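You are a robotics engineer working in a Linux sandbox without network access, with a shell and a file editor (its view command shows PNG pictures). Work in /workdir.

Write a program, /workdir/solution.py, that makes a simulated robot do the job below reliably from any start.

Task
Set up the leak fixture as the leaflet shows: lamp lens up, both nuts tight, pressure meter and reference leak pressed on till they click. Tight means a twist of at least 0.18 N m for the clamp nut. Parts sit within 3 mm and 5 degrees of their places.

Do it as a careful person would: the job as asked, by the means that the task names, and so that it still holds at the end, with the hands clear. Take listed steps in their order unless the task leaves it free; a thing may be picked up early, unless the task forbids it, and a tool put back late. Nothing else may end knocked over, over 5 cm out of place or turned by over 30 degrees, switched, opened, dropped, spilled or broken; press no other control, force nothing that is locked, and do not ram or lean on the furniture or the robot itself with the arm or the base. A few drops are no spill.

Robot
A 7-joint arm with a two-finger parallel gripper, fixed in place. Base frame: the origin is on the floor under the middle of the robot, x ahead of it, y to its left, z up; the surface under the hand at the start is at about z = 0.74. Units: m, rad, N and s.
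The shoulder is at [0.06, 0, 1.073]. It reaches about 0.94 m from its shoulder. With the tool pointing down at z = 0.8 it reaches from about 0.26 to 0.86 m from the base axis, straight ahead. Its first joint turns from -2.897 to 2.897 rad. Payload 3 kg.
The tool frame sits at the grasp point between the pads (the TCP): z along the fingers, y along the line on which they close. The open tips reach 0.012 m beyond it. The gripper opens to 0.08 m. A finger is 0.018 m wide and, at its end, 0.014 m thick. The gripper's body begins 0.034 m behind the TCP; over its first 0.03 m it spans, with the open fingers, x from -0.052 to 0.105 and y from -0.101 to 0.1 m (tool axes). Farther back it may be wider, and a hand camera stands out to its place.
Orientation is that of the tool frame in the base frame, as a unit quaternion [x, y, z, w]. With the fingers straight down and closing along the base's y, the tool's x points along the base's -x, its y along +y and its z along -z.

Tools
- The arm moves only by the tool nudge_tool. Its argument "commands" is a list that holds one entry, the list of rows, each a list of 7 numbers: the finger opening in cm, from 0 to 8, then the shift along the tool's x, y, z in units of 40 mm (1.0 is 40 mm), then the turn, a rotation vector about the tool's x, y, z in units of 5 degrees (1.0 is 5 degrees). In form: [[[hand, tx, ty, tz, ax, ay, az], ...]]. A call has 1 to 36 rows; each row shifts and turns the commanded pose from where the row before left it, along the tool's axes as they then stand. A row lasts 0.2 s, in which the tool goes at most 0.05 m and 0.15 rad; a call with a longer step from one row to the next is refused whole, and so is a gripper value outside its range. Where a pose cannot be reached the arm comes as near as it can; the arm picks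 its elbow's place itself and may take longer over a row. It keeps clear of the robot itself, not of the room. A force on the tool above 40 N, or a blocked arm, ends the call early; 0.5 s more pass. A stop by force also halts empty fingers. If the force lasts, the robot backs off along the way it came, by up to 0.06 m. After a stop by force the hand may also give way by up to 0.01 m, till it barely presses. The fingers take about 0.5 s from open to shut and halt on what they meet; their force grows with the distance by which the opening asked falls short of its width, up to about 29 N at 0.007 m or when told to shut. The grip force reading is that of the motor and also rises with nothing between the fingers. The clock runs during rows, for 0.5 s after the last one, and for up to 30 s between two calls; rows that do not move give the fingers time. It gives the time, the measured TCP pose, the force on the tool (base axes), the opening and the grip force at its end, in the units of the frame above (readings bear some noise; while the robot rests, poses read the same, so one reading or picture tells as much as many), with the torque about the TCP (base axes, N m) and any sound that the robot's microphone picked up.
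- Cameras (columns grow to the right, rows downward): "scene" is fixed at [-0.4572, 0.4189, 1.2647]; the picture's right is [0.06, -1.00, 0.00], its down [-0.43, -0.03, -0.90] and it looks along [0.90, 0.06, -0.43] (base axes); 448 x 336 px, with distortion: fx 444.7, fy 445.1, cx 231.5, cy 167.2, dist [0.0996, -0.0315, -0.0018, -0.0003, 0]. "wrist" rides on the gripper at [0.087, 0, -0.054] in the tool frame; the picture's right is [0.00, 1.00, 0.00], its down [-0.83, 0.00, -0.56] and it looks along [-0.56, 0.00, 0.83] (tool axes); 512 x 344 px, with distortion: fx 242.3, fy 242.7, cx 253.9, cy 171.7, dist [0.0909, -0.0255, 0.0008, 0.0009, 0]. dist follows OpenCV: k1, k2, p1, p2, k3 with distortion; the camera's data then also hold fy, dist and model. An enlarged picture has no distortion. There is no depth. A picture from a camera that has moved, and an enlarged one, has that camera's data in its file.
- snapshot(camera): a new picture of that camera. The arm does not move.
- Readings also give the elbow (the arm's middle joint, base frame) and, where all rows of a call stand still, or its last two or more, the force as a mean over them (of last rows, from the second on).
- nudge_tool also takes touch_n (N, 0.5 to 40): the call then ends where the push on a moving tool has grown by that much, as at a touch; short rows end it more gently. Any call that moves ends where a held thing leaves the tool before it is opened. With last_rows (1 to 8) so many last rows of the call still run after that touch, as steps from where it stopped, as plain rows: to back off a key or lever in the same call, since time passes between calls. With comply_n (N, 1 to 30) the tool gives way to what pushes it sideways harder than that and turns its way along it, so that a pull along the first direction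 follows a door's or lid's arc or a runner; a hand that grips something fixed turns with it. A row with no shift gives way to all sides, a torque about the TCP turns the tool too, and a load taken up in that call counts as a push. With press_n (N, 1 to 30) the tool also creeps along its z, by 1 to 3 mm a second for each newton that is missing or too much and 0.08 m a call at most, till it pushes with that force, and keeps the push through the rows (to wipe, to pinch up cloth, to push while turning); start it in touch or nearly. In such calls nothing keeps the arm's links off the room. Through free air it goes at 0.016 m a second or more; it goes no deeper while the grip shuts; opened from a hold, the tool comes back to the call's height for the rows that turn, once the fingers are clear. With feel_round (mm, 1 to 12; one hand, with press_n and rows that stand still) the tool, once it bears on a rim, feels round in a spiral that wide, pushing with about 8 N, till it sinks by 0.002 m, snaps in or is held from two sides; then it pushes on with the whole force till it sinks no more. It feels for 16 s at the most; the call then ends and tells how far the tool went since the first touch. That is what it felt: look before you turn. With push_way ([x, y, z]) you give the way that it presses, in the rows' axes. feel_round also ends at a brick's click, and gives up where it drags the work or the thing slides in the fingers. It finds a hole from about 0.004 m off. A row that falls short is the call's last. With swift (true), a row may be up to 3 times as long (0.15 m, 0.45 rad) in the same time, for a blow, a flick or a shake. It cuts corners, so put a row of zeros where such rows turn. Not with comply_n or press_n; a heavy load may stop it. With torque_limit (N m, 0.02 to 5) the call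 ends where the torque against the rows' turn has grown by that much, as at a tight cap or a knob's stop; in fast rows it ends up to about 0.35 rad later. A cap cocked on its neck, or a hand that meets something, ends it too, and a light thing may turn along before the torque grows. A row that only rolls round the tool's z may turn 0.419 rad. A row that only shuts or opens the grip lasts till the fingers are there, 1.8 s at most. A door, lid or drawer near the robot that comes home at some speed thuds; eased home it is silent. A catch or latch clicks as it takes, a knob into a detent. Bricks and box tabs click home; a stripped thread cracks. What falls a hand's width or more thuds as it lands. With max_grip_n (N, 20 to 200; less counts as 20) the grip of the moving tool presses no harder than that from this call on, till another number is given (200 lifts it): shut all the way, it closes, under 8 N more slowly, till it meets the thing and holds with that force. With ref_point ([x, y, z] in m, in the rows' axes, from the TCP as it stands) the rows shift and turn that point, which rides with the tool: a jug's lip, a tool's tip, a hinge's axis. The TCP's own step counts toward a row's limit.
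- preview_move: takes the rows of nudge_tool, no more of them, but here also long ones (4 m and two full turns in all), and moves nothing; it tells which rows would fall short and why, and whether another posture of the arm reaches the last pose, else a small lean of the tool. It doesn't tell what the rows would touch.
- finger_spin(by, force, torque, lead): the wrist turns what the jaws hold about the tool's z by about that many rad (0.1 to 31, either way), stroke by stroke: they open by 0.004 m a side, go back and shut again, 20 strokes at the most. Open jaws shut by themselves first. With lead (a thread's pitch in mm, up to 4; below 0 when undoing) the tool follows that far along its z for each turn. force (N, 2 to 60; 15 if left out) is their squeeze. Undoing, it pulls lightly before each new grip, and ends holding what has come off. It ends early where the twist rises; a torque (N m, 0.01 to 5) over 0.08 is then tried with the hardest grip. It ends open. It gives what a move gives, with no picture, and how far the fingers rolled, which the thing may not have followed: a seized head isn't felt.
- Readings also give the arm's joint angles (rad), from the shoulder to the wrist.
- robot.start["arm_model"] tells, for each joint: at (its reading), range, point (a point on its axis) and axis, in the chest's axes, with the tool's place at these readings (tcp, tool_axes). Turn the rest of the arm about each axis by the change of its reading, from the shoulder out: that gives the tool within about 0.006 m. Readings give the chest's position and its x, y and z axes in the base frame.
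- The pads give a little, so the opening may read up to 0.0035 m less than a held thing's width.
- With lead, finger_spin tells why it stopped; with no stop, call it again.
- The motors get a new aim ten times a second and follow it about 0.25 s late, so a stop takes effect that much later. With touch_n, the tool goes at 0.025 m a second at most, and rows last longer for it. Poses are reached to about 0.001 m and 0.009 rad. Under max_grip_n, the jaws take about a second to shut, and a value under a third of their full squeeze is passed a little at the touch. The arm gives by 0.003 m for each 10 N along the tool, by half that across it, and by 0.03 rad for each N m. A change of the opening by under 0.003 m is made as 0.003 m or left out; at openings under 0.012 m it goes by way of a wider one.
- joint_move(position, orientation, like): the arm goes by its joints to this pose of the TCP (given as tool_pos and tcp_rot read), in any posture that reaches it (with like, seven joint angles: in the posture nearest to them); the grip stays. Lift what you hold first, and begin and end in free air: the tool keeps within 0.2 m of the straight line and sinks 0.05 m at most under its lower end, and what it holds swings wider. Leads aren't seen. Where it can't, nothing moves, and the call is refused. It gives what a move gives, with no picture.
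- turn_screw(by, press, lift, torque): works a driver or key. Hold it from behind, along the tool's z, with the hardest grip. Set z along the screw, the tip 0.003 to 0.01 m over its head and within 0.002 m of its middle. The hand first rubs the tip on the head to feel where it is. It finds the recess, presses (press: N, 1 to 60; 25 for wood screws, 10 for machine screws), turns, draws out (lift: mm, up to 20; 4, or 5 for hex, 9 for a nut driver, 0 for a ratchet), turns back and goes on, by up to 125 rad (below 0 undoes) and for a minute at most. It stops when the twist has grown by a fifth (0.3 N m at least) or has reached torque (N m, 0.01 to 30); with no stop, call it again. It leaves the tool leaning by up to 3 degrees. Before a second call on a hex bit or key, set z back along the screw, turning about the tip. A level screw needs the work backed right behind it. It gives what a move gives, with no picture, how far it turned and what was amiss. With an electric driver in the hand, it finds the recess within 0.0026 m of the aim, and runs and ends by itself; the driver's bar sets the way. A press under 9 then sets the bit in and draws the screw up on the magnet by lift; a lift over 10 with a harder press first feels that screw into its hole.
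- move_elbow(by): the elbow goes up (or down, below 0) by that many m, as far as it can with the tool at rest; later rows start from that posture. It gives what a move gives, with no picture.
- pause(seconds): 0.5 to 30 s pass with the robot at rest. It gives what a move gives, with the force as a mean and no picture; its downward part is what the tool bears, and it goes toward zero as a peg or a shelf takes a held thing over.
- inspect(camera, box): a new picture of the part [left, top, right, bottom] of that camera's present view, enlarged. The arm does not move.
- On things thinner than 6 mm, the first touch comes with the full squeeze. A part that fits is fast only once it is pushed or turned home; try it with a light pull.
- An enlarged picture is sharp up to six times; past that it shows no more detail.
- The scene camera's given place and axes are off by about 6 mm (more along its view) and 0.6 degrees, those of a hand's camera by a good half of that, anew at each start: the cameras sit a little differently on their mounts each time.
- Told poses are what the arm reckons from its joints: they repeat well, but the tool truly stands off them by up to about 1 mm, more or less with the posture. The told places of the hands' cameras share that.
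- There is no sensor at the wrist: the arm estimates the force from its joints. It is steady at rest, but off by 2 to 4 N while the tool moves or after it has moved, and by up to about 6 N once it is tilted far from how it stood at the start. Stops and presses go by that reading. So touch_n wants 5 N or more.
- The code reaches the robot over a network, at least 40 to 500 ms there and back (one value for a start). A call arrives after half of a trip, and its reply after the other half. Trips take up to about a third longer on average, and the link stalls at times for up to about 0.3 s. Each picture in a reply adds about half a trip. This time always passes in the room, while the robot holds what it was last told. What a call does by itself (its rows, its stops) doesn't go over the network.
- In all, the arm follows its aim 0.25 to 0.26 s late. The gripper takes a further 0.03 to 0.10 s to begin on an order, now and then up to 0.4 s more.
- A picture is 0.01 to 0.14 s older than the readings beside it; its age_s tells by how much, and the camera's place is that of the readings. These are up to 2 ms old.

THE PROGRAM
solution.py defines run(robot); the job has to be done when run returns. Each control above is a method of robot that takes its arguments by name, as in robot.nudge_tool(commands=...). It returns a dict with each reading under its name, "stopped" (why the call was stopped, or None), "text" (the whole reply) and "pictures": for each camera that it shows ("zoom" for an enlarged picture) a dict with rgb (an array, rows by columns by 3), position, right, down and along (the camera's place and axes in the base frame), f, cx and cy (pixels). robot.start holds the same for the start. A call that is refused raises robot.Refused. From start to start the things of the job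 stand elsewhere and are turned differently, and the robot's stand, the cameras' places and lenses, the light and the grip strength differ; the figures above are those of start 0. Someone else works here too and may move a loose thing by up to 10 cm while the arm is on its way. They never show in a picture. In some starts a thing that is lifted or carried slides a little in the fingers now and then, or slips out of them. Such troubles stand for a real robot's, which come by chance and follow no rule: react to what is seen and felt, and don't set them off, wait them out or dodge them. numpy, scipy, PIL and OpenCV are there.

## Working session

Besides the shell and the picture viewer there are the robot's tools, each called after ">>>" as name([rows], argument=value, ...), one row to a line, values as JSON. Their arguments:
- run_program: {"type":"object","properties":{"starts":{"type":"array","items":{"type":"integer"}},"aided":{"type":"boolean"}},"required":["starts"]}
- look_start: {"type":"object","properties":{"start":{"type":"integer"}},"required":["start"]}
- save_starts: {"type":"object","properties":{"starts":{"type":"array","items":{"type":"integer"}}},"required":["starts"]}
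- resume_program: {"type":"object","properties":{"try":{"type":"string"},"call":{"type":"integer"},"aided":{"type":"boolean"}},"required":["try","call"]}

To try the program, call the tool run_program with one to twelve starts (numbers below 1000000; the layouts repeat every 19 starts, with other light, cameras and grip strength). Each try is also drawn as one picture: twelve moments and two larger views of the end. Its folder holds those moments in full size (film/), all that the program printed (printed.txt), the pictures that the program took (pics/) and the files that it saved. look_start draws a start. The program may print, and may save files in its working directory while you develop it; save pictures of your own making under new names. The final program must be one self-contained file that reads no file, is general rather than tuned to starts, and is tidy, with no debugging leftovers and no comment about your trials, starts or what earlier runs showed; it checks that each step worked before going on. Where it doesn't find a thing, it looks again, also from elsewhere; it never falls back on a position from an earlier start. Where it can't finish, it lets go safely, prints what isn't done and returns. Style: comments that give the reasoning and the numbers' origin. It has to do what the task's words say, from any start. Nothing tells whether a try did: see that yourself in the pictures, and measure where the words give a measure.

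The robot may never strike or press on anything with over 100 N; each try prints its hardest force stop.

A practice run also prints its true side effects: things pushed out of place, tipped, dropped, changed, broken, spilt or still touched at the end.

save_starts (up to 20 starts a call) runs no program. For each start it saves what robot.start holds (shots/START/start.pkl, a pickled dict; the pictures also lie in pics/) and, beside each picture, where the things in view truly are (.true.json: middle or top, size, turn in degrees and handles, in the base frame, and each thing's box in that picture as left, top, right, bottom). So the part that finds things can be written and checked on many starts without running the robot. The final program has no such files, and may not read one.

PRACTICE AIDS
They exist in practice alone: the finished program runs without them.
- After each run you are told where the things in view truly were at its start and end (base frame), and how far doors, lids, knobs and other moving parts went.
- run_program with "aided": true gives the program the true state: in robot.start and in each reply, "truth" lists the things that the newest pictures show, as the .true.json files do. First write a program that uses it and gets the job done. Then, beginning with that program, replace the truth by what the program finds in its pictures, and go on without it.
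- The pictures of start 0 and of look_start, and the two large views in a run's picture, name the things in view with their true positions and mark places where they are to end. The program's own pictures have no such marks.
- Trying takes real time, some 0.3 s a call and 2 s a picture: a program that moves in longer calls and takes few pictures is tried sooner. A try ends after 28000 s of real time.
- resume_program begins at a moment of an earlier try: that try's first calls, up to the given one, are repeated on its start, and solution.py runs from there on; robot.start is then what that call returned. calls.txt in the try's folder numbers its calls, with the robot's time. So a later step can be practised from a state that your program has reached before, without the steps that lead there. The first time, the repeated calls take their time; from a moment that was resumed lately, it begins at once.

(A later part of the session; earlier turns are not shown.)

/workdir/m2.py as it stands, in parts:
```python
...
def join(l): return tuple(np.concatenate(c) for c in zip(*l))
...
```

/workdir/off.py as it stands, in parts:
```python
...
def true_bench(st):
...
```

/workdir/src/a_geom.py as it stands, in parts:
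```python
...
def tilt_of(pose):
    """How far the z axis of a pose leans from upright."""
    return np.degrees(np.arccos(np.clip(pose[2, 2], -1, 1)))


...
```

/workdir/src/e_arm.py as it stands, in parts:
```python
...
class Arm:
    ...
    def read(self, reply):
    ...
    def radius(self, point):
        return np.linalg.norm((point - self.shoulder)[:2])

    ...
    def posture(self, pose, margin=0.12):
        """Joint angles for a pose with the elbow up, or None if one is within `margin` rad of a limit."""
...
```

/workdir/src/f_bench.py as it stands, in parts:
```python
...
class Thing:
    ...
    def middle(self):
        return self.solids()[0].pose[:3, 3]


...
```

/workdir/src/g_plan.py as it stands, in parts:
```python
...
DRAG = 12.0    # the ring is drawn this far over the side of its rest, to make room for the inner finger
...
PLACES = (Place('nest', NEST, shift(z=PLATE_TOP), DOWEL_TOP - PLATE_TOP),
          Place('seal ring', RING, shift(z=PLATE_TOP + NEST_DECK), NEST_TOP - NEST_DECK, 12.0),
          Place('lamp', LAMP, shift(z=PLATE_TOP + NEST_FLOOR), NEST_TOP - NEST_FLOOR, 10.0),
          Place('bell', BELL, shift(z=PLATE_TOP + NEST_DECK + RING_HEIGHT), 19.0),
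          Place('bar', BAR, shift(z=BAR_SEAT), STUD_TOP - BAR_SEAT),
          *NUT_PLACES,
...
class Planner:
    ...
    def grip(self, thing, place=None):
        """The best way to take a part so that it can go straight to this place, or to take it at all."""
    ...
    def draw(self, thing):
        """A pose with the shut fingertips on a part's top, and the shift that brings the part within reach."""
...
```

```bash
cd /workdir && cat src/c_fit.py src/d_find.py src/y_debug.py src/z_dev.py show.py off.py
```

```text
# ---------------------------------------------------------------------------
# Pictures, and fitting outlines to them.
# ---------------------------------------------------------------------------

def box_corners(box):
    return np.array(list(itertools.product(*np.transpose(box))), float)


def camera_pose(data):
    pose = shift(*(1000 * np.array(data['position'])))
    pose[:3, :3] = Rotation.from_matrix(np.stack([data['right'], data['down'], data['along']], 1)).as_matrix()
    return pose


def edge_strength(slope, colour):
    return np.where(colour.any(-1), -np.sum(slope * colour, -1), np.linalg.norm(slope, axis=-1) / np.sqrt(3))


class Picture:
    """An enlarged picture: those have no distortion, so a pinhole describes them."""

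    def __init__(self, data, tool=None, opening=None):
        self.rgb = data['rgb'].astype(np.float32)
        self.f, self.centre = data['f'], np.array([data['cx'], data['cy']])
        self.told = self.camera = camera_pose(data)
        self.tool, self.opening = tool, opening
        self.clear = np.ones(self.rgb.shape[:2], np.uint8)

    def correct(self, mount, margin):
        """Allow for how the camera truly sits on its mount, and blank out the fingers."""
        self.camera = self.told @ mount
        self.clear[:] = 1
        for low, high in finger_boxes(self.opening, self.opening):
            self.blank(apply(self.tool, box_corners([low - margin, high + margin])))

    def blank(self, corners):
        """Leave out what a convex solid covers."""
        cv2.fillConvexPoly(self.clear, cv2.convexHull(self.project(corners).clip(-2e4, 2e4).round().astype(np.int32)), 0)

    def without(self, solids):
        """A copy that leaves out what these convex solids cover."""
        other = copy.copy(self)
        other.clear = self.clear.copy()
        for corners in solids:
            other.blank(corners)
        return other

    def pixels(self, local):
        return local[..., :2] / np.maximum(local[..., 2:], 1.0) * self.f + self.centre

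    def project(self, points):
        return self.pixels(apply(inv(self.camera), points))

    def on_level(self, pixels, z):
        """Where the rays through these pixels meet a level plane."""
        flat = (np.asarray(pixels, float) - self.centre) / self.f
        rays = np.concatenate([flat, np.ones(flat.shape[:-1] + (1,))], -1) @ self.camera[:3, :3].T
        return self.camera[:3, 3] + rays * (z - self.camera[2, 3]) / np.minimum(rays[..., 2:], -1e-3)

    def shows(self, pixels, border=3):
        rows, columns = self.clear.shape
        u, v = np.moveaxis(np.round(np.clip(pixels, -1, 1e4)).astype(int), -1, 0)
        inside = (u >= border) & (u < columns - border) & (v >= border) & (v < rows - border)
        return inside & (self.clear[v.clip(0, rows - 1), u.clip(0, columns - 1)] > 0)

    def trace(self, rows, view):
        """An outline's pixels, the way it runs there and its outward normals; `view` is its pose in the camera."""
        points, tangents, outward, _ = np.split(rows, 4, axis=1)
        pixels = self.pixels(apply(view, points))
        along = unit(self.pixels(apply(view, points + 0.1 * tangents)) - pixels)
        normals = along[:, ::-1] * [1, -1]
        normals *= np.sign(np.sum(normals * (self.pixels(apply(view, points + 0.1 * outward)) - pixels), 1))[:, None]
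        return pixels, along, normals

    def edges(self, outline, view, reach):
        """Look across each point of an outline, up to `reach` mm, for the picture's edge.

        Gives the points in view, their pixels, normals and offsets to the edge, whether
        there is one, and pixels per mm.
        """
        rows = outline(inv(view)[:3, 3])
        rows = rows[self.shows(self.pixels(apply(view, rows[:, :3])))]
        if not len(rows):
            return None
        points, colour = rows[:, :3], rows[:, 9:]
        pixels, along, normals = self.trace(rows, view)
        scale = self.f / np.median(apply(view, points)[:, 2])
        span = max(reach * scale, 1.5)
        offsets = np.arange(-np.ceil(span) - 3, np.ceil(span) + 3.1, 0.5)
        strips = (pixels[:, None, None] + offsets[:, None, None] * normals[:, None, None]
                  + np.array([-1.0, 0.0, 1.0])[:, None] * along[:, None, None]).astype(np.float32)
        strip = cv2.remap(self.rgb, strips.reshape(len(rows), -1, 2), None, cv2.INTER_CUBIC,
                          borderMode=cv2.BORDER_REPLICATE).reshape(len(rows), -1, 3, 3).mean(2)
        slope = 2 * gaussian_filter1d(strip, 1.5, axis=1, order=1)  # grey levels per pixel
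        strength = edge_strength(slope, colour[:, None])
        inner = strength[:, 1:-1]
        peaks = (inner >= strength[:, :-2]) & (inner > strength[:, 2:]) & (np.abs(offsets[1:-1]) <= span)
        peaks &= (inner > 3.0) & self.shows(strips[:, 1:-1, 1], 1)  # grain alone makes slopes of 1 to 2
        merit = np.where(peaks, np.sqrt(np.abs(inner)) * np.exp(-0.5 * (offsets[1:-1] / span) ** 2), 0)
        best, each = np.argmax(merit, 1) + 1, np.arange(len(rows))
        before, at, after = (strength[each, best + k] for k in (-1, 0, 1))
        offset = offsets[best] + 0.25 * (before - after) / np.minimum(before - 2 * at + after, -1e-6)
        return points, pixels, normals, offset, peaks.any(1), scale


def solve(outline, pictures, views, slack, reaches):
    """Find the unknowns that lay an outline on the pictures' edges.

    `views(x)` gives the thing's pose in each camera; `slack` is how far each unknown may
    be from zero. Returns them with the share of the outline that lies on edges.
    """
    slack = np.array(slack, float)
    free = np.flatnonzero(slack)
    x = np.zeros(len(slack))

    def match(reach):
        found = [(k, p.edges(outline, view, reach)) for k, (p, view) in enumerate(zip(pictures, views(x)))]
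        return [(k, *edges) for k, edges in found if edges is not None]

    def misses(matches, x):
        poses = views(x)
        return np.concatenate([(np.sum((pictures[k].pixels(apply(poses[k], points)) - pixels) * normals, 1)
                                - offset)[hit] / scale for k, points, pixels, normals, offset, hit, scale in matches])

    for reach in reaches:
        matches = match(reach)
        if sum(m[5].sum() for m in matches) < 10:
            return x, 0.0
        spread = max(reach / 4, 0.4 / max(m[6] for m in matches))
        miss = misses(matches, x)
        slopes = np.stack([(misses(matches, x + 0.01 * np.eye(len(x))[k]) - miss) / 0.01 for k in free], 1)
        change = np.zeros(len(free))
        for _ in range(5):  # Cauchy weights, so that hidden stretches and foreign edges don't pull
            weight = 1 / (spread ** 2 + (miss + slopes @ change) ** 2) / 4
            change = -np.linalg.solve(slopes.T @ (slopes * weight[:, None]) + np.diag(slack[free] ** -2),
                                      slopes.T @ (miss * weight) + x[free] / slack[free] ** 2)
        x[free] += change
    matches = match(0.6)
    close = [hit & (np.abs(offset) < max(1.0, 0.35 * scale)) for *_, offset, hit, scale in matches]
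    return x, sum(c.sum() for c in close) / max(sum(len(c) for c in close), 30)


def fit(outline, pictures, pose, slack, reach=3.0, about=None):
    """Refine a pose by shifts and turns in the frame `about` (level axes at its origin if left out)."""
    about = shift(*pose[:3, 3]) if about is None else about
    own = inv(about) @ pose
    cameras = [inv(p.camera) @ about for p in pictures]
    reaches = [reach, reach, reach / 2, min(reach / 2, 1.0), 0.6, 0.6]
    x, score = solve(outline, pictures, lambda x: [c @ step(x) @ own for c in cameras], slack, reaches)
    return about @ step(x) @ own, score


def search(outline, pictures, poses, shifts, blur=1.2):
    """Of these poses, each moved by each of these shifts, the one that lays the outline best on edges."""
    sums, counts, sizes = np.zeros((3, len(poses), len(shifts)))
    for picture in pictures:
        camera = inv(picture.camera)
        sigma = max(0.7, blur * picture.f / max((camera @ poses[0])[2, 3], 30.0))
        # Scaled so that a sharp step of 40 grey levels makes a slope of 1.
        slopes = np.stack(np.gradient(cv2.GaussianBlur(picture.rgb, (0, 0), sigma), axis=(1, 0)), 2) * sigma / 16
        for k, pose in enumerate(poses):
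            view = camera @ pose
            rows = outline(inv(view)[:3, 3])
            normals = picture.trace(rows, view)[2].astype(np.float32)
            pixels = picture.pixels(apply(view, rows[:, :3]) + (shifts @ camera[:3, :3].T)[:, None])
            seen = picture.shows(pixels, 1)
            u, v = np.moveaxis(np.where(seen[..., None], pixels.round(), 0).astype(int), -1, 0)
            strength = edge_strength(np.einsum('snkc,nk->snc', slopes[v, u], normals), rows[:, 9:])
            sums[k] += np.sum(np.tanh(strength.clip(0)) * seen, 1)
            counts[k] += seen.sum(1)
            sizes[k] += len(rows)
    scores = sums / np.maximum(counts, 0.6 * sizes)  # hiding most of the outline must not pay
    k, j = np.unravel_index(scores.argmax(), scores.shape)
    return shift(*shifts[j]) @ poses[k]


def grid(reach, spacing, first=(1, 0, 0), second=(0, 1, 0)):
    """Shifts on a grid in the plane of two directions, up to `reach` from zero."""
    steps = np.arange(-(reach // spacing), reach // spacing + 1) * spacing
    pairs = np.array([pair for pair in itertools.product(steps, steps) if np.hypot(*pair) <= reach])
    return pairs @ np.array([first, second], float)


# ---------------------------------------------------------------------------
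# Finding things by colour.
# ---------------------------------------------------------------------------

def colours(picture):
    """Masks of the colours that tell the things apart; hue is in degrees, the rest from 0 to 1."""
    hue, purity, value = np.moveaxis(cv2.cvtColor(cv2.GaussianBlur(picture.rgb, (0, 0), 0.7) / 255,
                                                  cv2.COLOR_RGB2HSV), -1, 0)
    hue = wrap(hue - 150) + 150  # from -30 to 330, so that red doesn't straddle the ends
    masks = {
        'mat': (hue > 130) & (hue < 180) & (purity > 0.33),
        'red': (hue < 8) & (purity > 0.5) & (value > 0.2),
        'orange': (hue >= 8) & (hue < 33) & (purity > 0.42) & (value > 0.2),
        'yellow': (hue >= 33) & (hue < 68) & (purity > 0.5) & (value > 0.3),
        'brass': (hue >= 25) & (hue < 95) & (purity > 0.4) & (value > 0.12),
        'cream': (hue > 35) & (hue < 85) & (purity > 0.1) & (purity < 0.48) & (value > 0.3),
        'blue': (hue > 200) & (hue < 240) & (purity > 0.42) & (value > 0.15),
        'grey': (purity < 0.3) & (value > 0.25),
        'black': (purity < 0.4) & (value <= 0.25),
    }
    return {name: mask & (picture.clear > 0) for name, mask in masks.items()}


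def blobs(picture, mask, z, area, narrowest=0.0):
    """The middles of a mask's patches that cover about `area` mm^2 of the level z.

    The mask is first drawn as seen from above, 2 mm to a pixel, and rid of all that is
    narrower than `narrowest`: the tape marks, and the fringes of other things.
    """
    rows, columns = mask.shape
    corners = picture.on_level(list(itertools.product((0, columns), (0, rows))), z)[:, :2]
    corners = corners.clip(picture.camera[:2, 3] - 600, picture.camera[:2, 3] + 600)
    origin, size = corners.min(0), (np.ptp(corners, axis=0) / 2 + 2).astype(int)
    warp = cv2.getPerspectiveTransform(
        np.float32(list(itertools.product((0, columns), (0, rows // 2)))),
        np.float32((picture.on_level(list(itertools.product((0, columns), (0, rows // 2))), z)[:, :2] - origin) / 2))
    plan = (cv2.warpPerspective(mask.astype(np.float32), warp, size.tolist()) > 0.4).astype(np.uint8)
    plan = cv2.morphologyEx(plan, cv2.MORPH_CLOSE, np.ones((3, 3)))
    disc = cv2.getStructuringElement(cv2.MORPH_ELLIPSE, (int(narrowest / 4) * 2 + 1,) * 2)
    _, _, stats, middles = cv2.connectedComponentsWithStats(cv2.morphologyEx(plan, cv2.MORPH_OPEN, disc))
    sizes = 4 * stats[:, cv2.CC_STAT_AREA] / area
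    return [np.r_[origin + 2 * middle, z] for middle, size in zip(middles[1:], sizes[1:]) if 0.35 < size < 3.2]


def share(picture, mask, points):
    """The share of these points that show the mask's colour."""
    pixels = picture.project(points)
    u, v = np.round(pixels[picture.shows(pixels, 1)]).astype(int).T
    return mask[v, u].sum() / len(points)


def spot_fixture(picture, table):
    """A red and a blue disc, 160 mm apart on a grey plate."""
    masks = colours(picture)
    face = np.array([[x, y, PLATE_TOP] for x in range(-100, 101, 20) for y in range(-70, 41, 15)], float)
    best, best_score = None, 0.5
    for red in blobs(picture, masks['red'], table + 25, 300):
        for blue in blobs(picture, masks['blue'], table + 25, 300):
            if abs(np.linalg.norm(red - blue) - 2 * PORT_X) < 14:
                pose = shift(*((red + blue) / 2 - 25 * UP)) @ turn(z=bearing(red - blue)) @ shift(y=-PORT_Y)
                if share(picture, masks['grey'], apply(pose, face)) > 0.7:
                    pose, score = fit(fixture_outline, [picture], pose, [9, 9, 6, 0, 0, 3], 5.0)
                    if score > best_score:
                        best, best_score = pose, score
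    return best


def spot_leaflet(pictures, fixture):
    """It stands behind the fixture, facing the same way."""
    poses = [fixture @ shift(y=220) @ turn(z=yaw) @ turn(x=-LEAFLET_LEAN) for yaw in np.arange(-15, 16, 2.0)]
    pose = search(leaflet_outline, pictures, poses, grid(30, 1, 5 * fixture[:3, 0], 3 * fixture[:3, 1])[::2], 4.0)
    return fit(leaflet_outline, pictures, pose, [8, 8, 0, 0, 0, 3], 8.0)


def mask_of(kind, masks):
    return np.any([masks[name] for name in kind.colours], 0)


def candidates(kind, picture, masks, table):
    """The places on the mat where a patch has about a part's colour and size."""
    mask = mask_of(kind, masks)
    narrowest = 0 if kind is RING else 0.58 * kind.span
    return [point - kind.level * UP for point in blobs(picture, mask, table + kind.level, kind.area, narrowest)]


def is_coloured(kind, picture, pose):
    """Whether the picture has a part's colour where it would be: the seal ring's outline is much like the bell's."""
    covered = (picture.clear > 0) & (picture.without([surround(placed(kind.solids, pose), -1)]).clear == 0)
    return mask_of(kind, colours(picture))[covered].sum() > {RING: 0.12, METER: 0.3, LEAK: 0.3}.get(kind, 0.5) * covered.sum()


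def tip_ahead(picture, foot):
    """The leak's ends have one outline. Brass shows at its tip, unless that points away from the camera."""
    poses = [foot @ turn(z=yaw) @ LEAK.rests[0] for yaw in (0, 180)]
    tip = np.vstack([cylinder(radius, 41, 44).points() for radius in (2, 4, 5.5)])
    brass = [share(picture, colours(picture)['brass'], apply(pose, tip)) for pose in poses]
    away = [np.linalg.norm(apply(pose, tip[0]) - picture.camera[:3, 3]) for pose in poses]
    log('brass', np.round(brass, 2))  #D
    return poses[np.argmax(brass if max(brass) > 0.08 else away)]


def locate(kind, rest, picture, point, reach, yaws=None):
    """A part that rests this way within `reach` of a point on the mat: its pose, and how well the picture bears that out."""
    if yaws is None:
        yaws = np.arange(0, np.clip(kind.period, 1, 180), {BAR: 2.0, NEST: 4.0, NUT: 4.0}.get(kind, 10.0))
    pose = search(kind.outline, [picture], [shift(*point) @ turn(z=yaw) @ rest for yaw in yaws], grid(reach, 2.0))
    if kind is LEAK:
        pose = tip_ahead(picture, pose @ inv(rest))
    pose, score = fit(kind.outline, [picture], pose, [3, 3, 1.5, 0, 0, 4 if kind.period else 0], 2.0)
    return pose, score * is_coloured(kind, picture, pose)


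import pickle, time
_ARM=[]
def dbg(*a):
    with open('dbg.txt','a') as f: print('%6.1f'%(_ARM[0].reply['clock'] if _ARM else 0),*a,file=f)
    log(*a)
def log(*a):
    with open('log.txt','a') as f: print('%6.1f'%(_ARM[0].reply['clock'] if _ARM else 0),*a,file=f)
np.set_printoptions(suppress=True,linewidth=200)
_init=Arm.__init__
def _init2(self,robot):
    _init(self,robot);_ARM[:]=[self]
Arm.__init__=_init2
_fit=fit;FITS=[]
def fit(outline,pictures,pose,*a,**k):
    r=_fit(outline,pictures,pose,*a,**k)
    if outline is not leaflet_outline:
        p=pictures[0]
        FITS.append(dict(p=dict(p.__dict__,rgb=p.rgb.astype(np.uint8)),outline=outline.__name__ if outline.__name__!='seen' else [c.cell_contents.__name__ for c in outline.__closure__ if callable(c.cell_contents)][0],start=pose,pose=r[0],score=r[1],clock=_ARM[0].reply['clock'],args=a))
    return r
def dump(**k):
    pickle.dump(dict(fits=FITS,**k),open('log.pkl','wb'))
def snap(name,box=((-45,-60,-10),(45,60,45))):
    arm=_ARM[0];p=arm.look(apply(arm.pose,box_corners(box)) if box else None)
    FITS.append(dict(p=dict(p.__dict__,rgb=p.rgb.astype(np.uint8)),outline=None,name=name,pose=None,score=0,clock=arm.reply['clock']))
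def scene(name,size=90):
    arm=_ARM[0];d=arm.scene;c=apply(inv(camera_pose(d)),arm.pose[:3,3]);u=c[:2]/c[2]*d['f']+[d['cx'],d['cy']]
    u=np.clip(u,[size/2,size*3/8],[448-size/2,336-size*3/8]);h=np.array([size/2,size*3/8])
    p=Picture(arm.robot.inspect(camera='scene',box=np.r_[u-h,u+h].round().astype(int).tolist())['pictures']['zoom'])
    FITS.append(dict(p=dict(p.__dict__,rgb=p.rgb.astype(np.uint8)),outline=None,name=name,pose=None,score=0,clock=arm.reply['clock']))
def tail(reply=None):
    t=(reply or _ARM[0].reply)['text'].split('chest axes')[-1].split('\n',1)
    return t[1].replace('\n',' | ') if len(t)>1 else ''
class Counter:
    def __init__(s,robot,n=0): s._r=robot;s.n=n;s.start=robot.start;s.Refused=robot.Refused
    def __getattr__(s,name):
        f=getattr(s._r,name)
        def call(**k):
            s.n+=1
            r=f(**k)
            if name!='inspect': log('#%d'%s.n,name,{a:b for a,b in k.items() if a!='commands'},len(k['commands'][0]) if 'commands' in k else '','->',r.get('clock'),r.get('opening'),r.get('grip_force'),r.get('force'),r.get('torque'),tail(r))
            return r
        return call
class _P(pickle.Pickler):
    def persistent_id(s,o):
        if isinstance(o,Counter): return ('robot',0)
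        if isinstance(o,Kind): return ('kind',KINDS.index(o))
        if isinstance(o,Place): return ('place',PLACES.index(o))
        if isinstance(o,type) and globals().get(o.__name__) is o and o.__module__==__name__: return ('class',o.__name__)
def checkpoint(name,obj):
    n=_ARM[0].robot.n
    with open(f'cp_{name}.pkl','wb') as f: _P(f).dump((n,obj))
    log('CHECKPOINT',name,n)
def restore(robot,path):
    r=Counter(robot)
    class U(pickle.Unpickler):
        def persistent_load(s,p): return {'robot':lambda k:r,'kind':lambda k:KINDS[k],'place':lambda k:PLACES[k],'class':lambda k:globals()[k]}[p[0]](p[1])
    r.n,obj=U(open('/workdir/runs/'+path,'rb')).load()
    _ARM[:]=[obj.arm]
    return obj
_persist=persist
SPIN=True
def persist(hands,name,place,action):
    names=[s[0] for s in steps_of(hands)]
    if 'tighten' in name and not SPIN: return
    checkpoint(str(names.index(name)),hands)
    _persist(hands,name,place,action)
def steps(hands,first,last=99):
    try:
        for s in steps_of(hands)[first:last]: persist(hands,*s)
    except Failure as f: print('FAILURE',f)
_run=run


SPIN=False
def run(robot):
    try: _run(Counter(robot))
    finally: dump()
import sys
exec(open('/workdir/off.py').read())
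run=sys.argv[1];L=pickle.load(open(f'/workdir/runs/{run}/log.pkl','rb'));Fs=L['fits']
if len(sys.argv)==2:
    print(' | '.join(f"{i} {f['clock']} {(f['outline'] or f['name']).replace('_outline','')} {f['score']:.2f}" for i,f in enumerate(Fs)))
else:
    ims=[];idx=[int(a) for a in sys.argv[2].split(',')];k=float(sys.argv[3]) if len(sys.argv)>3 else 1;n=int(sys.argv[4]) if len(sys.argv)>4 else 3
    for i in idx:
        f=Fs[i];p=unpack(f['p']);im=overlay(p,globals().get(f['outline']) if f['outline'] else None,f['pose'],k);cv2.putText(im,f"{i} {f['score']:.2f}",(4,16),0,.5,(255,255,0),1);ims.append(im)
    save('/workdir/tmp/a.png',tile(ims,n))
import pickle,glob,sys
for f in ['a_geom','b_shapes','b_solids','c_fit','d_find','e_arm','f_bench','g_plan']: exec(open(f'/workdir/src/{f}.py').read())
from lib import tile,save
np.set_printoptions(suppress=True,linewidth=200)
def unpack(d):
    p=Picture.__new__(Picture);p.__dict__.update(d);p.rgb=p.rgb.astype(np.float32);return p
def overlay(p,outline,pose,k=1.5,im=None):
    if im is None:
        im=p.rgb.copy();im[p.clear==0]*=.75;im=cv2.resize(im.astype(np.uint8),None,fx=k,fy=k,interpolation=cv2.INTER_CUBIC)
    e=p.edges(outline,inv(p.camera)@pose,.6) if outline else None
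    if e:
        _,px,n,off,hit,sc=e
        for u,o,h in zip(px,off,hit): cv2.circle(im,tuple(np.round((u+.5)*k-.5).astype(int).tolist()),1,(0,255,0) if h and abs(o)<max(1,.35*sc) else (255,0,255),-1)
    return im
def survey_log(st):
    L=pickle.load(open(glob.glob(f'/workdir/runs/01[01]_start{st}/log.pkl')[0],'rb'))
    L['survey']=[unpack(d) for d in L['survey']];L['first']=unpack(L['first']);return L
import json
def truth_of(st):
    T={}
    for f in glob.glob(f'/workdir/shots/{st%19}/pics/*.true.json'):
        for t in json.load(open(f))['things']: T[(t['name'],tuple(t['centre']))]=t
    for t in survey_log(st%19)['truth']: T[(t['name'],tuple(t['centre']))]=t
    return list(T.values())
def tpose(t):
    return shift(1000*t['centre'][0],1000*t['centre'][1],740+(13.4 if t['name']=='seal ring' else 0))@turn(z=t['yaw'])
def dbg(*a): pass
def log(*a): pass
NAMES={'nylon nest':NEST,'seal ring':RING,'deck lamp':LAMP,'test bell':BELL,'clamp bar':BAR,'clamp nut':NUT,'pressure meter':METER,'reference leak':LEAK}
def true_bench(st):
    L=survey_log(st)
    class R: start=L['start']
    b=Bench(Arm(R));b.fixture=L['F'];b.table=L['F'][2,3];b.leaflet=spot_leaflet(L['survey'],L['F'])[0]
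    for t in truth_of(st):
        P=shift(1000*t['centre'][0],1000*t['centre'][1],b.table)@turn(z=t['yaw'])
        if t['name']=='seal rest': b.rest=P
        k=NAMES.get(t['name'])
        if k and not any(x.kind is k and gap(x.pose@inv(x.rest),P)<8 for x in b.things): b.things.append(Thing(k,P@k.rests[0],k.rests[0]))
    return b
```

```bash
cd /workdir && cat runs/033_start31/dbg.txt | head -60 && python3 show.py 033_start31 && python3 show.py 033_start31 32,33,34,35 1 2
```

```text
   2.9 fixture [-0.78  1.21 -2.59  0.    0.    0.27] 0.95
  17.1 plan nest True (0, 140) 0 2 r 538
  23.9 gauge nest [ 1.4 -1.1 -1.1  0.   0.   0.1] 0.95
  29.4 closed 49.3 36.1 [-2.  -0.7  2.2]
  36.3 fixture [ 1.94  0.91  0.74 -0.06  0.1   0.09] 0.93
  40.9 in [ 0.2 -0.5  0.3  0.1  0.4  0.1] [-4.  -4.3 11. ]
  44.3 PLACED nest [-0.6  0.1  0.6  0.1  0.3  0.1] 0.92
  44.3 plan seal ring True (-1, 15, 12, 12.0) 0.0 30 r 861
  53.5 gauge seal ring [ 3.3 -0.1 -0.   0.   0.   0. ] 0.97
  63.0 closed 4.1 22.3 [ 0.3 -1.5  2.3]
  64.1 hold 0.55 [-0.  0. -0. -0.  0.  0.]
  64.1 TROUBLE it sits badly in the fingers
  64.1 TROUBLE there is no room to set the seal ring down
  64.1 TROUBLE there is no room to set the seal ring down
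  64.1 TROUBLE there is no room to set the seal ring down
  64.1 TROUBLE there is no room to set the seal ring down
  64.1 TROUBLE there is no room to set the seal ring down
  64.1 TROUBLE there is no room to set the seal ring down
  64.1 TROUBLE there is no room to set the seal ring down
  64.1 TROUBLE there is no room to set the seal ring down
  64.1 TROUBLE there is no room to set the seal ring down
0 2.9 fixture 0.93 | 1 2.9 fixture 0.95 | 2 5.2 nest 0.99 | 3 5.2 ring 0.88 | 4 5.2 ring 0.26 | 5 5.2 lamp 1.00 | 6 5.2 bell 0.15 | 7 5.2 meter 0.33 | 8 5.2 lamp 0.16 | 9 5.2 bell 0.13 | 10 5.2 meter 0.88 | 11 5.2 lamp 0.22 | 12 5.2 bell 0.96 | 13 5.2 meter 0.23 | 14 5.2 bar 1.00 | 15 5.2 nut 1.00 | 16 5.2 nut 1.00 | 17 5.2 leak 0.97 | 18 17.1 lamp 0.00 | 19 17.1 bell 0.00 | 20 17.1 meter 0.00 | 21 17.1 lamp 0.00 | 22 17.1 bell 0.00 | 23 17.1 meter 0.00 | 24 23.9 nest 0.95 | 25 27.8 nest 0.77 | 26 30.6 nest 0.79 | 27 36.3 nest 0.83 | 28 36.3 fixture 0.93 | 29 40.9 nest 0.83 | 30 44.3 nest 0.92 | 31 44.3 nest 0.92 | 32 53.5 ring 0.97 | 33 53.5 ring 0.14 | 34 64.1 ring 0.00 | 35 64.1 ring 0.33
```

View /workdir/tmp/a.png

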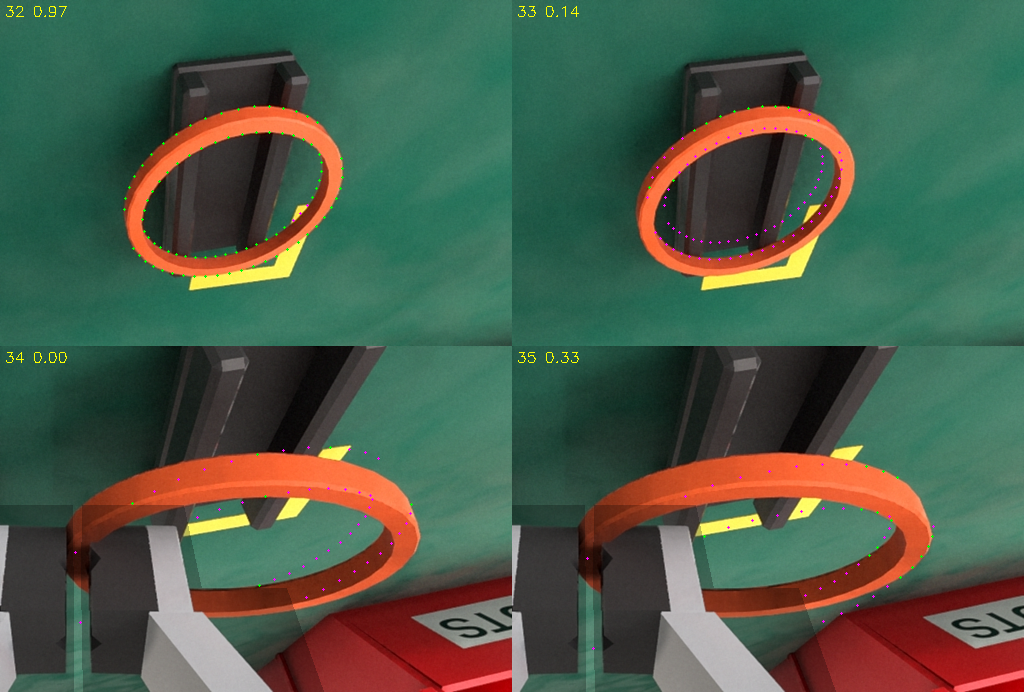

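```bash
cd /workdir && sed -n '/plan bar\|drawn\|gauge bar/,$p' runs/033_start37/dbg.txt | head -50; grep -n "CHECKPOINT" runs/033_start37/log.txt; sed -n '/CHECKPOINT 5/,$p' runs/033_start37/log.txt | cut -c1-330 | head -70
```

```text
 190.7 gauge bar [ 7.4  2.5 -2.   0.   0.  -0.1] 0.29
 190.7 TROUBLE it is not where it was
 208.2 gauge bar [-1.4  0.1  0.1  0.   0.   0.2] 1.0
 215.3 drawn [-79. -12.  -0.] [ 2.5 -0.6  7.3] 
 217.0 gauge bar [ -9.2 -11.3  -0.1   0.    0.    6.4] 0.0
 218.8 TROUBLE the arm was stopped on its way
 221.3 TROUBLE the arm was stopped on its way
 223.7 TROUBLE the arm was stopped on its way
 226.3 TROUBLE the arm was stopped on its way
 229.5 TROUBLE the arm was stopped on its way
 232.7 TROUBLE the arm was stopped on its way
 235.9 TROUBLE the arm was stopped on its way
 245.5 gauge bar [-1.4  0.   0.7  0.   0.   0.2] 1.0
 256.2 drawn [-79. -13.  -0.] [3.7 0.1 6.6] 
 258.9 gauge bar [ -4.1 -10.7  -0.2   0.    0.   -1.9] 1.0
1:   0.0 CHECKPOINT 0 0
21:  24.5 CHECKPOINT 1 24
53:  61.2 CHECKPOINT 2 46
85: 101.5 CHECKPOINT 3 70
132: 149.7 CHECKPOINT 4 104
160: 179.9 CHECKPOINT 5 124
 179.9 CHECKPOINT 5 124
 179.9 travel [116 144 143 127 110 132 146 125 123 101 100  98  96  95  93  91]
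 179.9 #125 nudge_tool {} 36 -> 189.5 0.0 27.3 [-1.0, 0.7, 1.2] [-0.31, -0.09, -0.12] 
 189.5 #126 nudge_tool {} 2 -> 190.7 0.0 26.9 [-0.7, 1.9, 1.1] [-0.44, -0.15, -0.1] 
 190.7 gauge bar [ 7.4  2.5 -2.   0.   0.  -0.1] 0.29
 190.7 TROUBLE it is not where it was
 190.7 #129 nudge_tool {} 6 -> 193.7 0.0 27.6 [-0.1, 0.2, -0.1] [-0.26, -0.16, -0.18] 
 193.7 travel [143 151 160 168 177 185 194 202 211 219 228 236 245 253 262 270]
 193.7 #130 nudge_tool {} 36 -> 201.8 0.0801 0.1 [0.9, 1.2, -0.4] [-0.03, 0.05, -0.1] 
 201.8 stop [ 1.1 -1.   0.8 -0.  -0.4  0.1] [ 0.9  1.2 -0.4]
 201.8 #131 nudge_tool {} 1 -> 202.8 0.0801 0.0 [1.1, 1.1, -0.6] [-0.04, 0.03, -0.13] 
 202.8 identify [('bar', 1.0)] [859.4 351.6 739.8   0.    0.  128.9]
 202.8 travel [270 238 196 154 111]
 202.8 #134 nudge_tool {} 11 -> 208.2 0.0 27.4 [1.1, 1.4, 0.7] [-0.16, 0.07, -0.09] 
 208.2 gauge bar [-1.4  0.1  0.1  0.   0.   0.2] 1.0
 208.2 #137 nudge_tool {} 6 -> 211.2 0.0 27.3 [0.9, 0.9, 0.6] [-0.26, -0.11, 0.11] 
 211.2 stop [ 1.5  0.9  0.5  0.1  0.3 -0.2] [0.9 0.9 0.6]
 211.2 #138 nudge_tool {'press_n': 8, 'push_way': [0.41786407456009966, 0.0033112019322684982, 0.9085035229066508], 'comply_n': 5} 8 -> 213.5 0.0 27.0 [-0.2, -1.4, 7.6] [-0.24, -0.03, 0.1] 
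 213.5 stop [ 1.1 -0.9  5.5 -0.  -0.2  0. ] [-0.2 -1.4  7.6]
 213.5 #140 nudge_tool {'press_n': 8, 'push_way': [0.4217999051986727, 0.0027760388645441114, 0.9066846935857101]} 20 -> 215.3 0.0 27.5 [2.5, -0.6, 7.3] [0.0, 0.03, 0.01] 
 215.3 stop [-53.3 -35.4  23.3   0.   -0.1  -0. ] [ 2.5 -0.6  7.3]
 215.3 drawn [-79. -12.  -0.] [ 2.5 -0.6  7.3] 
 215.3 #142 nudge_tool {} 7 -> 217.0 0.0 27.1 [-0.3, -0.1, 0.0] [-0.08, -0.17, -0.05] 
 217.0 stop [23.7  1.  52.4 -0.3  0.5  0.3] [-0.3 -0.1  0. ]
 217.0 gauge bar [ -9.2 -11.3  -0.1   0.    0.    6.4] 0.0
 217.0 travel [ 65  91 139 187 235 270]
 217.0 #144 nudge_tool {} 13 -> 218.8 0.0801 0.0 [0.1, 1.7, 0.1] [-0.33, -0.13, 0.04] 
 218.8 stop [-207.8  -12.9  191.4   -1.6  -36.3  -14.4] [0.1 1.7 0.1]
 218.8 TROUBLE the arm was stopped on its way
 218.8 #145 nudge_tool {} 6 -> 220.2 0.0801 0.0 [-0.6, 1.7, -1.2] [-0.16, -0.26, -0.12] 
 220.2 stop [12.8 -0.9 33.2 -0.   0.  -0. ] [-0.6  1.7 -1.2]
 220.2 travel [ 66 111 157 202 248]
 220.2 #146 nudge_tool {} 12 -> 221.3 0.0801 0.0 [-0.3, 0.0, 0.3] [-0.06, -0.19, 0.02] 
 221.3 stop [-205.   -13.   169.1   -1.8  -35.9  -14.3] [-0.3  0.   0.3]
 221.3 TROUBLE the arm was stopped on its way
 221.3 #147 nudge_tool {} 6 -> 222.7 0.0801 0.1 [0.2, 0.8, 0.2] [-0.27, -0.19, -0.04] 
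 222.7 stop [12.7 -0.9 34.5 -0.1  0.1 -0.1] [0.2 0.8 0.2]
 222.7 travel [ 86 130 173 216 259]
 222.7 #148 nudge_tool {} 11 -> 223.7 0.0801 0.1 [0.1, 0.6, -0.3] [-0.25, -0.23, -0.09] 
 223.7 stop [-202.2  -13.5  147.7   -1.9  -34.8  -14.4] [ 0.1  0.6 -0.3]
 223.7 TROUBLE the arm was stopped on its way
 223.7 #149 nudge_tool {} 6 -> 225.3 0.0801 0.0 [-0.8, -0.5, -0.4] [-0.04, -0.29, -0.08] 
 225.3 stop [ 7.5 -1.  24.2  0.   0.   0. ] [-0.8 -0.5 -0.4]
 225.3 travel [119 159 200 240 270]
 225.3 #150 nudge_tool {} 10 -> 226.3 0.0801 0.1 [0.2, -0.3, 0.0] [-0.09, -0.07, -0.09] 
 226.3 stop [-197.1  -13.8  116.2   -2.   -34.   -14.3] [ 0.2 -0.3  0. ]
 226.3 TROUBLE the arm was stopped on its way
 226.3 #151 nudge_tool {} 6 -> 228.5 0.0801 0.1 [-0.4, -1.3, 0.4] [0.03, -0.27, -0.04] 
 228.5 stop [-1.9  0.4  0.7  0.  -0.   0. ] [-0.4 -1.3  0.4]
 228.5 travel [173 203 233 263]
 228.5 #152 nudge_tool {} 9 -> 229.5 0.0801 0.1 [-0.4, -1.2, 0.3] [0.03, -0.29, -0.03] 
 229.5 stop [-188.5  -12.9   66.8   -2.   -34.   -14.3] [-0.4 -1.2  0.3]
 229.5 TROUBLE the arm was stopped on its way
 229.5 #153 nudge_tool {} 6 -> 231.5 0.0801 0.0 [-0.3, 0.8, 0.4] [-0.15, -0.14, -0.19] 
 231.5 travel [220 237 254 270]
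 231.5 #154 nudge_tool {} 8 -> 232.7 0.0801 0.1 [0.3, 1.3, 0.3] [-0.12, -0.16, -0.04] 
 232.7 stop [-166.6  -12.3   12.2   -2.3  -31.4  -13.4] [0.3 1.3 0.3]
 232.7 TROUBLE the arm was stopped on its way
 232.7 #155 nudge_tool {} 6 -> 234.7 0.0801 0.0 [-0.6, 1.0, -0.2] [-0.26, -0.37, -0.17] 
 234.7 #156 nudge_tool {} 8 -> 235.9 0.0801 0.2 [0.4, 0.0, -0.6] [-0.1, -0.09, 0.07] 
 235.9 stop [-134.6  -10.1  -33.    -2.5  -26.5  -11.5] [ 0.4  0.  -0.6]
 235.9 TROUBLE the arm was stopped on its way
 235.9 #157 nudge_tool {} 6 -> 238.1 0.0801 0.0 [0.8, -0.9, 0.7] [-0.04, -0.07, 0.04] 
 238.1 #158 nudge_tool {} 7 -> 240.3 0.0801 0.0 [-0.4, -1.4, 1.5] [0.28, -0.15, -0.03] 
 240.3 identify [('bar', 1.0)] [852.7 352.8 739.3   0.    0.  129.1]
 240.3 travel [270 238 196 153 111]
 240.3 #161 nudge_tool {} 11 -> 245.5 0.0 18.9 [0.2, 0.1, 1.7] [-0.13, -0.03, 0.07] 
 245.5 stop [ 1.1 -1.4 -0.5  0.1  0.4 -0. ] [0.2 0.1 1.7]
 245.5 gauge bar [-1.4  0.   0.7  0.   0.   0.2] 1.0
 245.5 #164 nudge_tool {} 6 -> 248.6 0.0 18.9 [0.2, -0.3, 1.3] [-0.24, -0.14, 0.03] 
```

```bash
cd /workdir; cat tmp/plans.py
```

```text
exec(open('/workdir/off.py').read())
import time
for st in range(19):
    b=true_bench(st);P=Planner(b);o=[]
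    for place in PLACES[:2]:
        t=[t for t in b.things if t.kind is place.kind and not t.place][0]
        g,c=P.grip(t,place)
        if g is None: g,c=P.grip(t);o.append('ASIDE')
        o.append(f'{t.kind.name} r{b.arm.radius(t.middle()):.0f} {g and g.family} {c:.0f}')
        t.pose=b.fixture@place.seat;t.place=place;t.rest=None
    print(st,o)
```

```bash
cd /workdir && cat > tmp/plans.py <<'E'
exec(open('/workdir/off.py').read())
import time
from multiprocessing import Pool
def one(st):
    b=true_bench(st);P=Planner(b);o=[]
    for place in PLACES:
        ts=[t for t in b.things if t.kind is place.kind and not t.place]
        if not ts: o.append(place.name+' ?');continue
        g,c,t=min(((*P.grip(t,place),t) for t in ts),key=lambda p:p[1]);tag=''
        if g is None: g,c=P.grip(t);tag='ASIDE '
        if g is None:
            try:
                tool,way=P.draw(t);o.append(f'{t.kind.name} r{b.arm.radius(t.middle()):.0f} DRAG tilt {tilt_of(tool):.0f} q4 {b.arm.posture(tool)[3]:.2f} way {way.round()}')
            except Failure as f: o.append(str(f))
        else:
            q=b.arm.posture(g.tool)[3]
            if tag or q<0.95: o.append(f'{tag}{t.kind.name} r{b.arm.radius(t.middle()):.0f} {g.family} sk{g.skew} c{c:.0f} q4 {q:.2f}')
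        t.pose=b.fixture@place.seat;t.place=place;t.rest=None
    return f'{st} '+' | '.join(o)
with Pool(8) as p:
    for l in p.map(one,range(19)): print(l)
E
nproc; time OMP_NUM_THREADS=1 python3 tmp/plans.py
```

```text
2
0 nut r821 (15, 0) sk0 c7 q4 0.94 | ASIDE reference leak r633 (0, 0) sk0 c5 q4 1.84
1 ASIDE bar r667 (15, 0) sk15 c21 q4 1.88 | nut r888 (-45, 0) sk0 c34 q4 0.74 | ASIDE reference leak r762 (0, 0) sk0 c0 q4 1.09
2 nest r831 (15, 160) sk0 c16 q4 0.93 | ASIDE reference leak r794 (15, 0) sk0 c5 q4 1.22
3 lamp r780 (0, 0) sk0 c5 q4 0.95 | nut r791 (0, 0) sk0 c10 q4 0.78
4 lamp r797 (0, 0) sk0 c12 q4 0.68 | bell r788 (0, 0) sk0 c11 q4 0.83 | bar r815 (15, 180) sk0 c30 q4 0.76
5 nest r803 (15, 20) sk0 c17 q4 0.93 | bell r789 (0, 0) sk0 c13 q4 0.81 | ASIDE bar r831 (25, 180) sk-30 c35 q4 0.67
6 bell r828 (15, 0) sk0 c17 q4 0.85 | reference leak r767 (25, 180) sk0 c25 q4 0.83
7 ASIDE nest r864 (25, 90) sk0 c13 q4 0.83 | pressure meter r746 (-15, 0) sk0 c22 q4 0.77
8 bar r785 (0, 0) sk0 c15 q4 0.86 | ASIDE reference leak r782 (0, 0) sk0 c4 q4 0.87
9 seal ring r793 (-1, 0, 0, 12.0) sk0.0 c15 q4 0.79 | lamp r790 (0, 0) sk0 c8 q4 0.82 | bell r821 (15, 0) sk0 c15 q4 0.93
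10 nest r786 (0, 40) sk0 c5 q4 0.90
11 bell r841 (15, 0) sk0 c20 q4 0.72 | ASIDE reference leak r726 (0, 0) sk0 c2 q4 1.38
12 seal ring r861 (-1, 15, 12, 12.0) sk0.0 c30 q4 0.82 | ASIDE reference leak r820 (15, 0) sk15 c18 q4 0.88
13 ASIDE bar r862 (25, 0) sk30 c32 q4 0.71
14 bell r783 (0, 0) sk0 c10 q4 0.89 | ASIDE reference leak r818 (15, 180) sk0 c10 q4 1.02
15 seal ring r815 (-1, 0, 0, 12.0) sk0.0 c13 q4 0.92 | lamp r788 (0, 0) sk0 c7 q4 0.85 | ASIDE reference leak r836 (25, 0) sk-15 c20 q4 0.90
16 bar r847 DRAG tilt 155 q4 1.01 way [-34. -94.  -0.] | ASIDE reference leak r726 (0, 0) sk0 c3 q4 1.36
17 ASIDE reference leak r814 (15, 0) sk0 c17 q4 0.86
18 bar r873 DRAG tilt 155 q4 0.59 way [-79. -12.  -0.]
real	1m46.114s
user	3m26.697s
sys	0m0.525s
```

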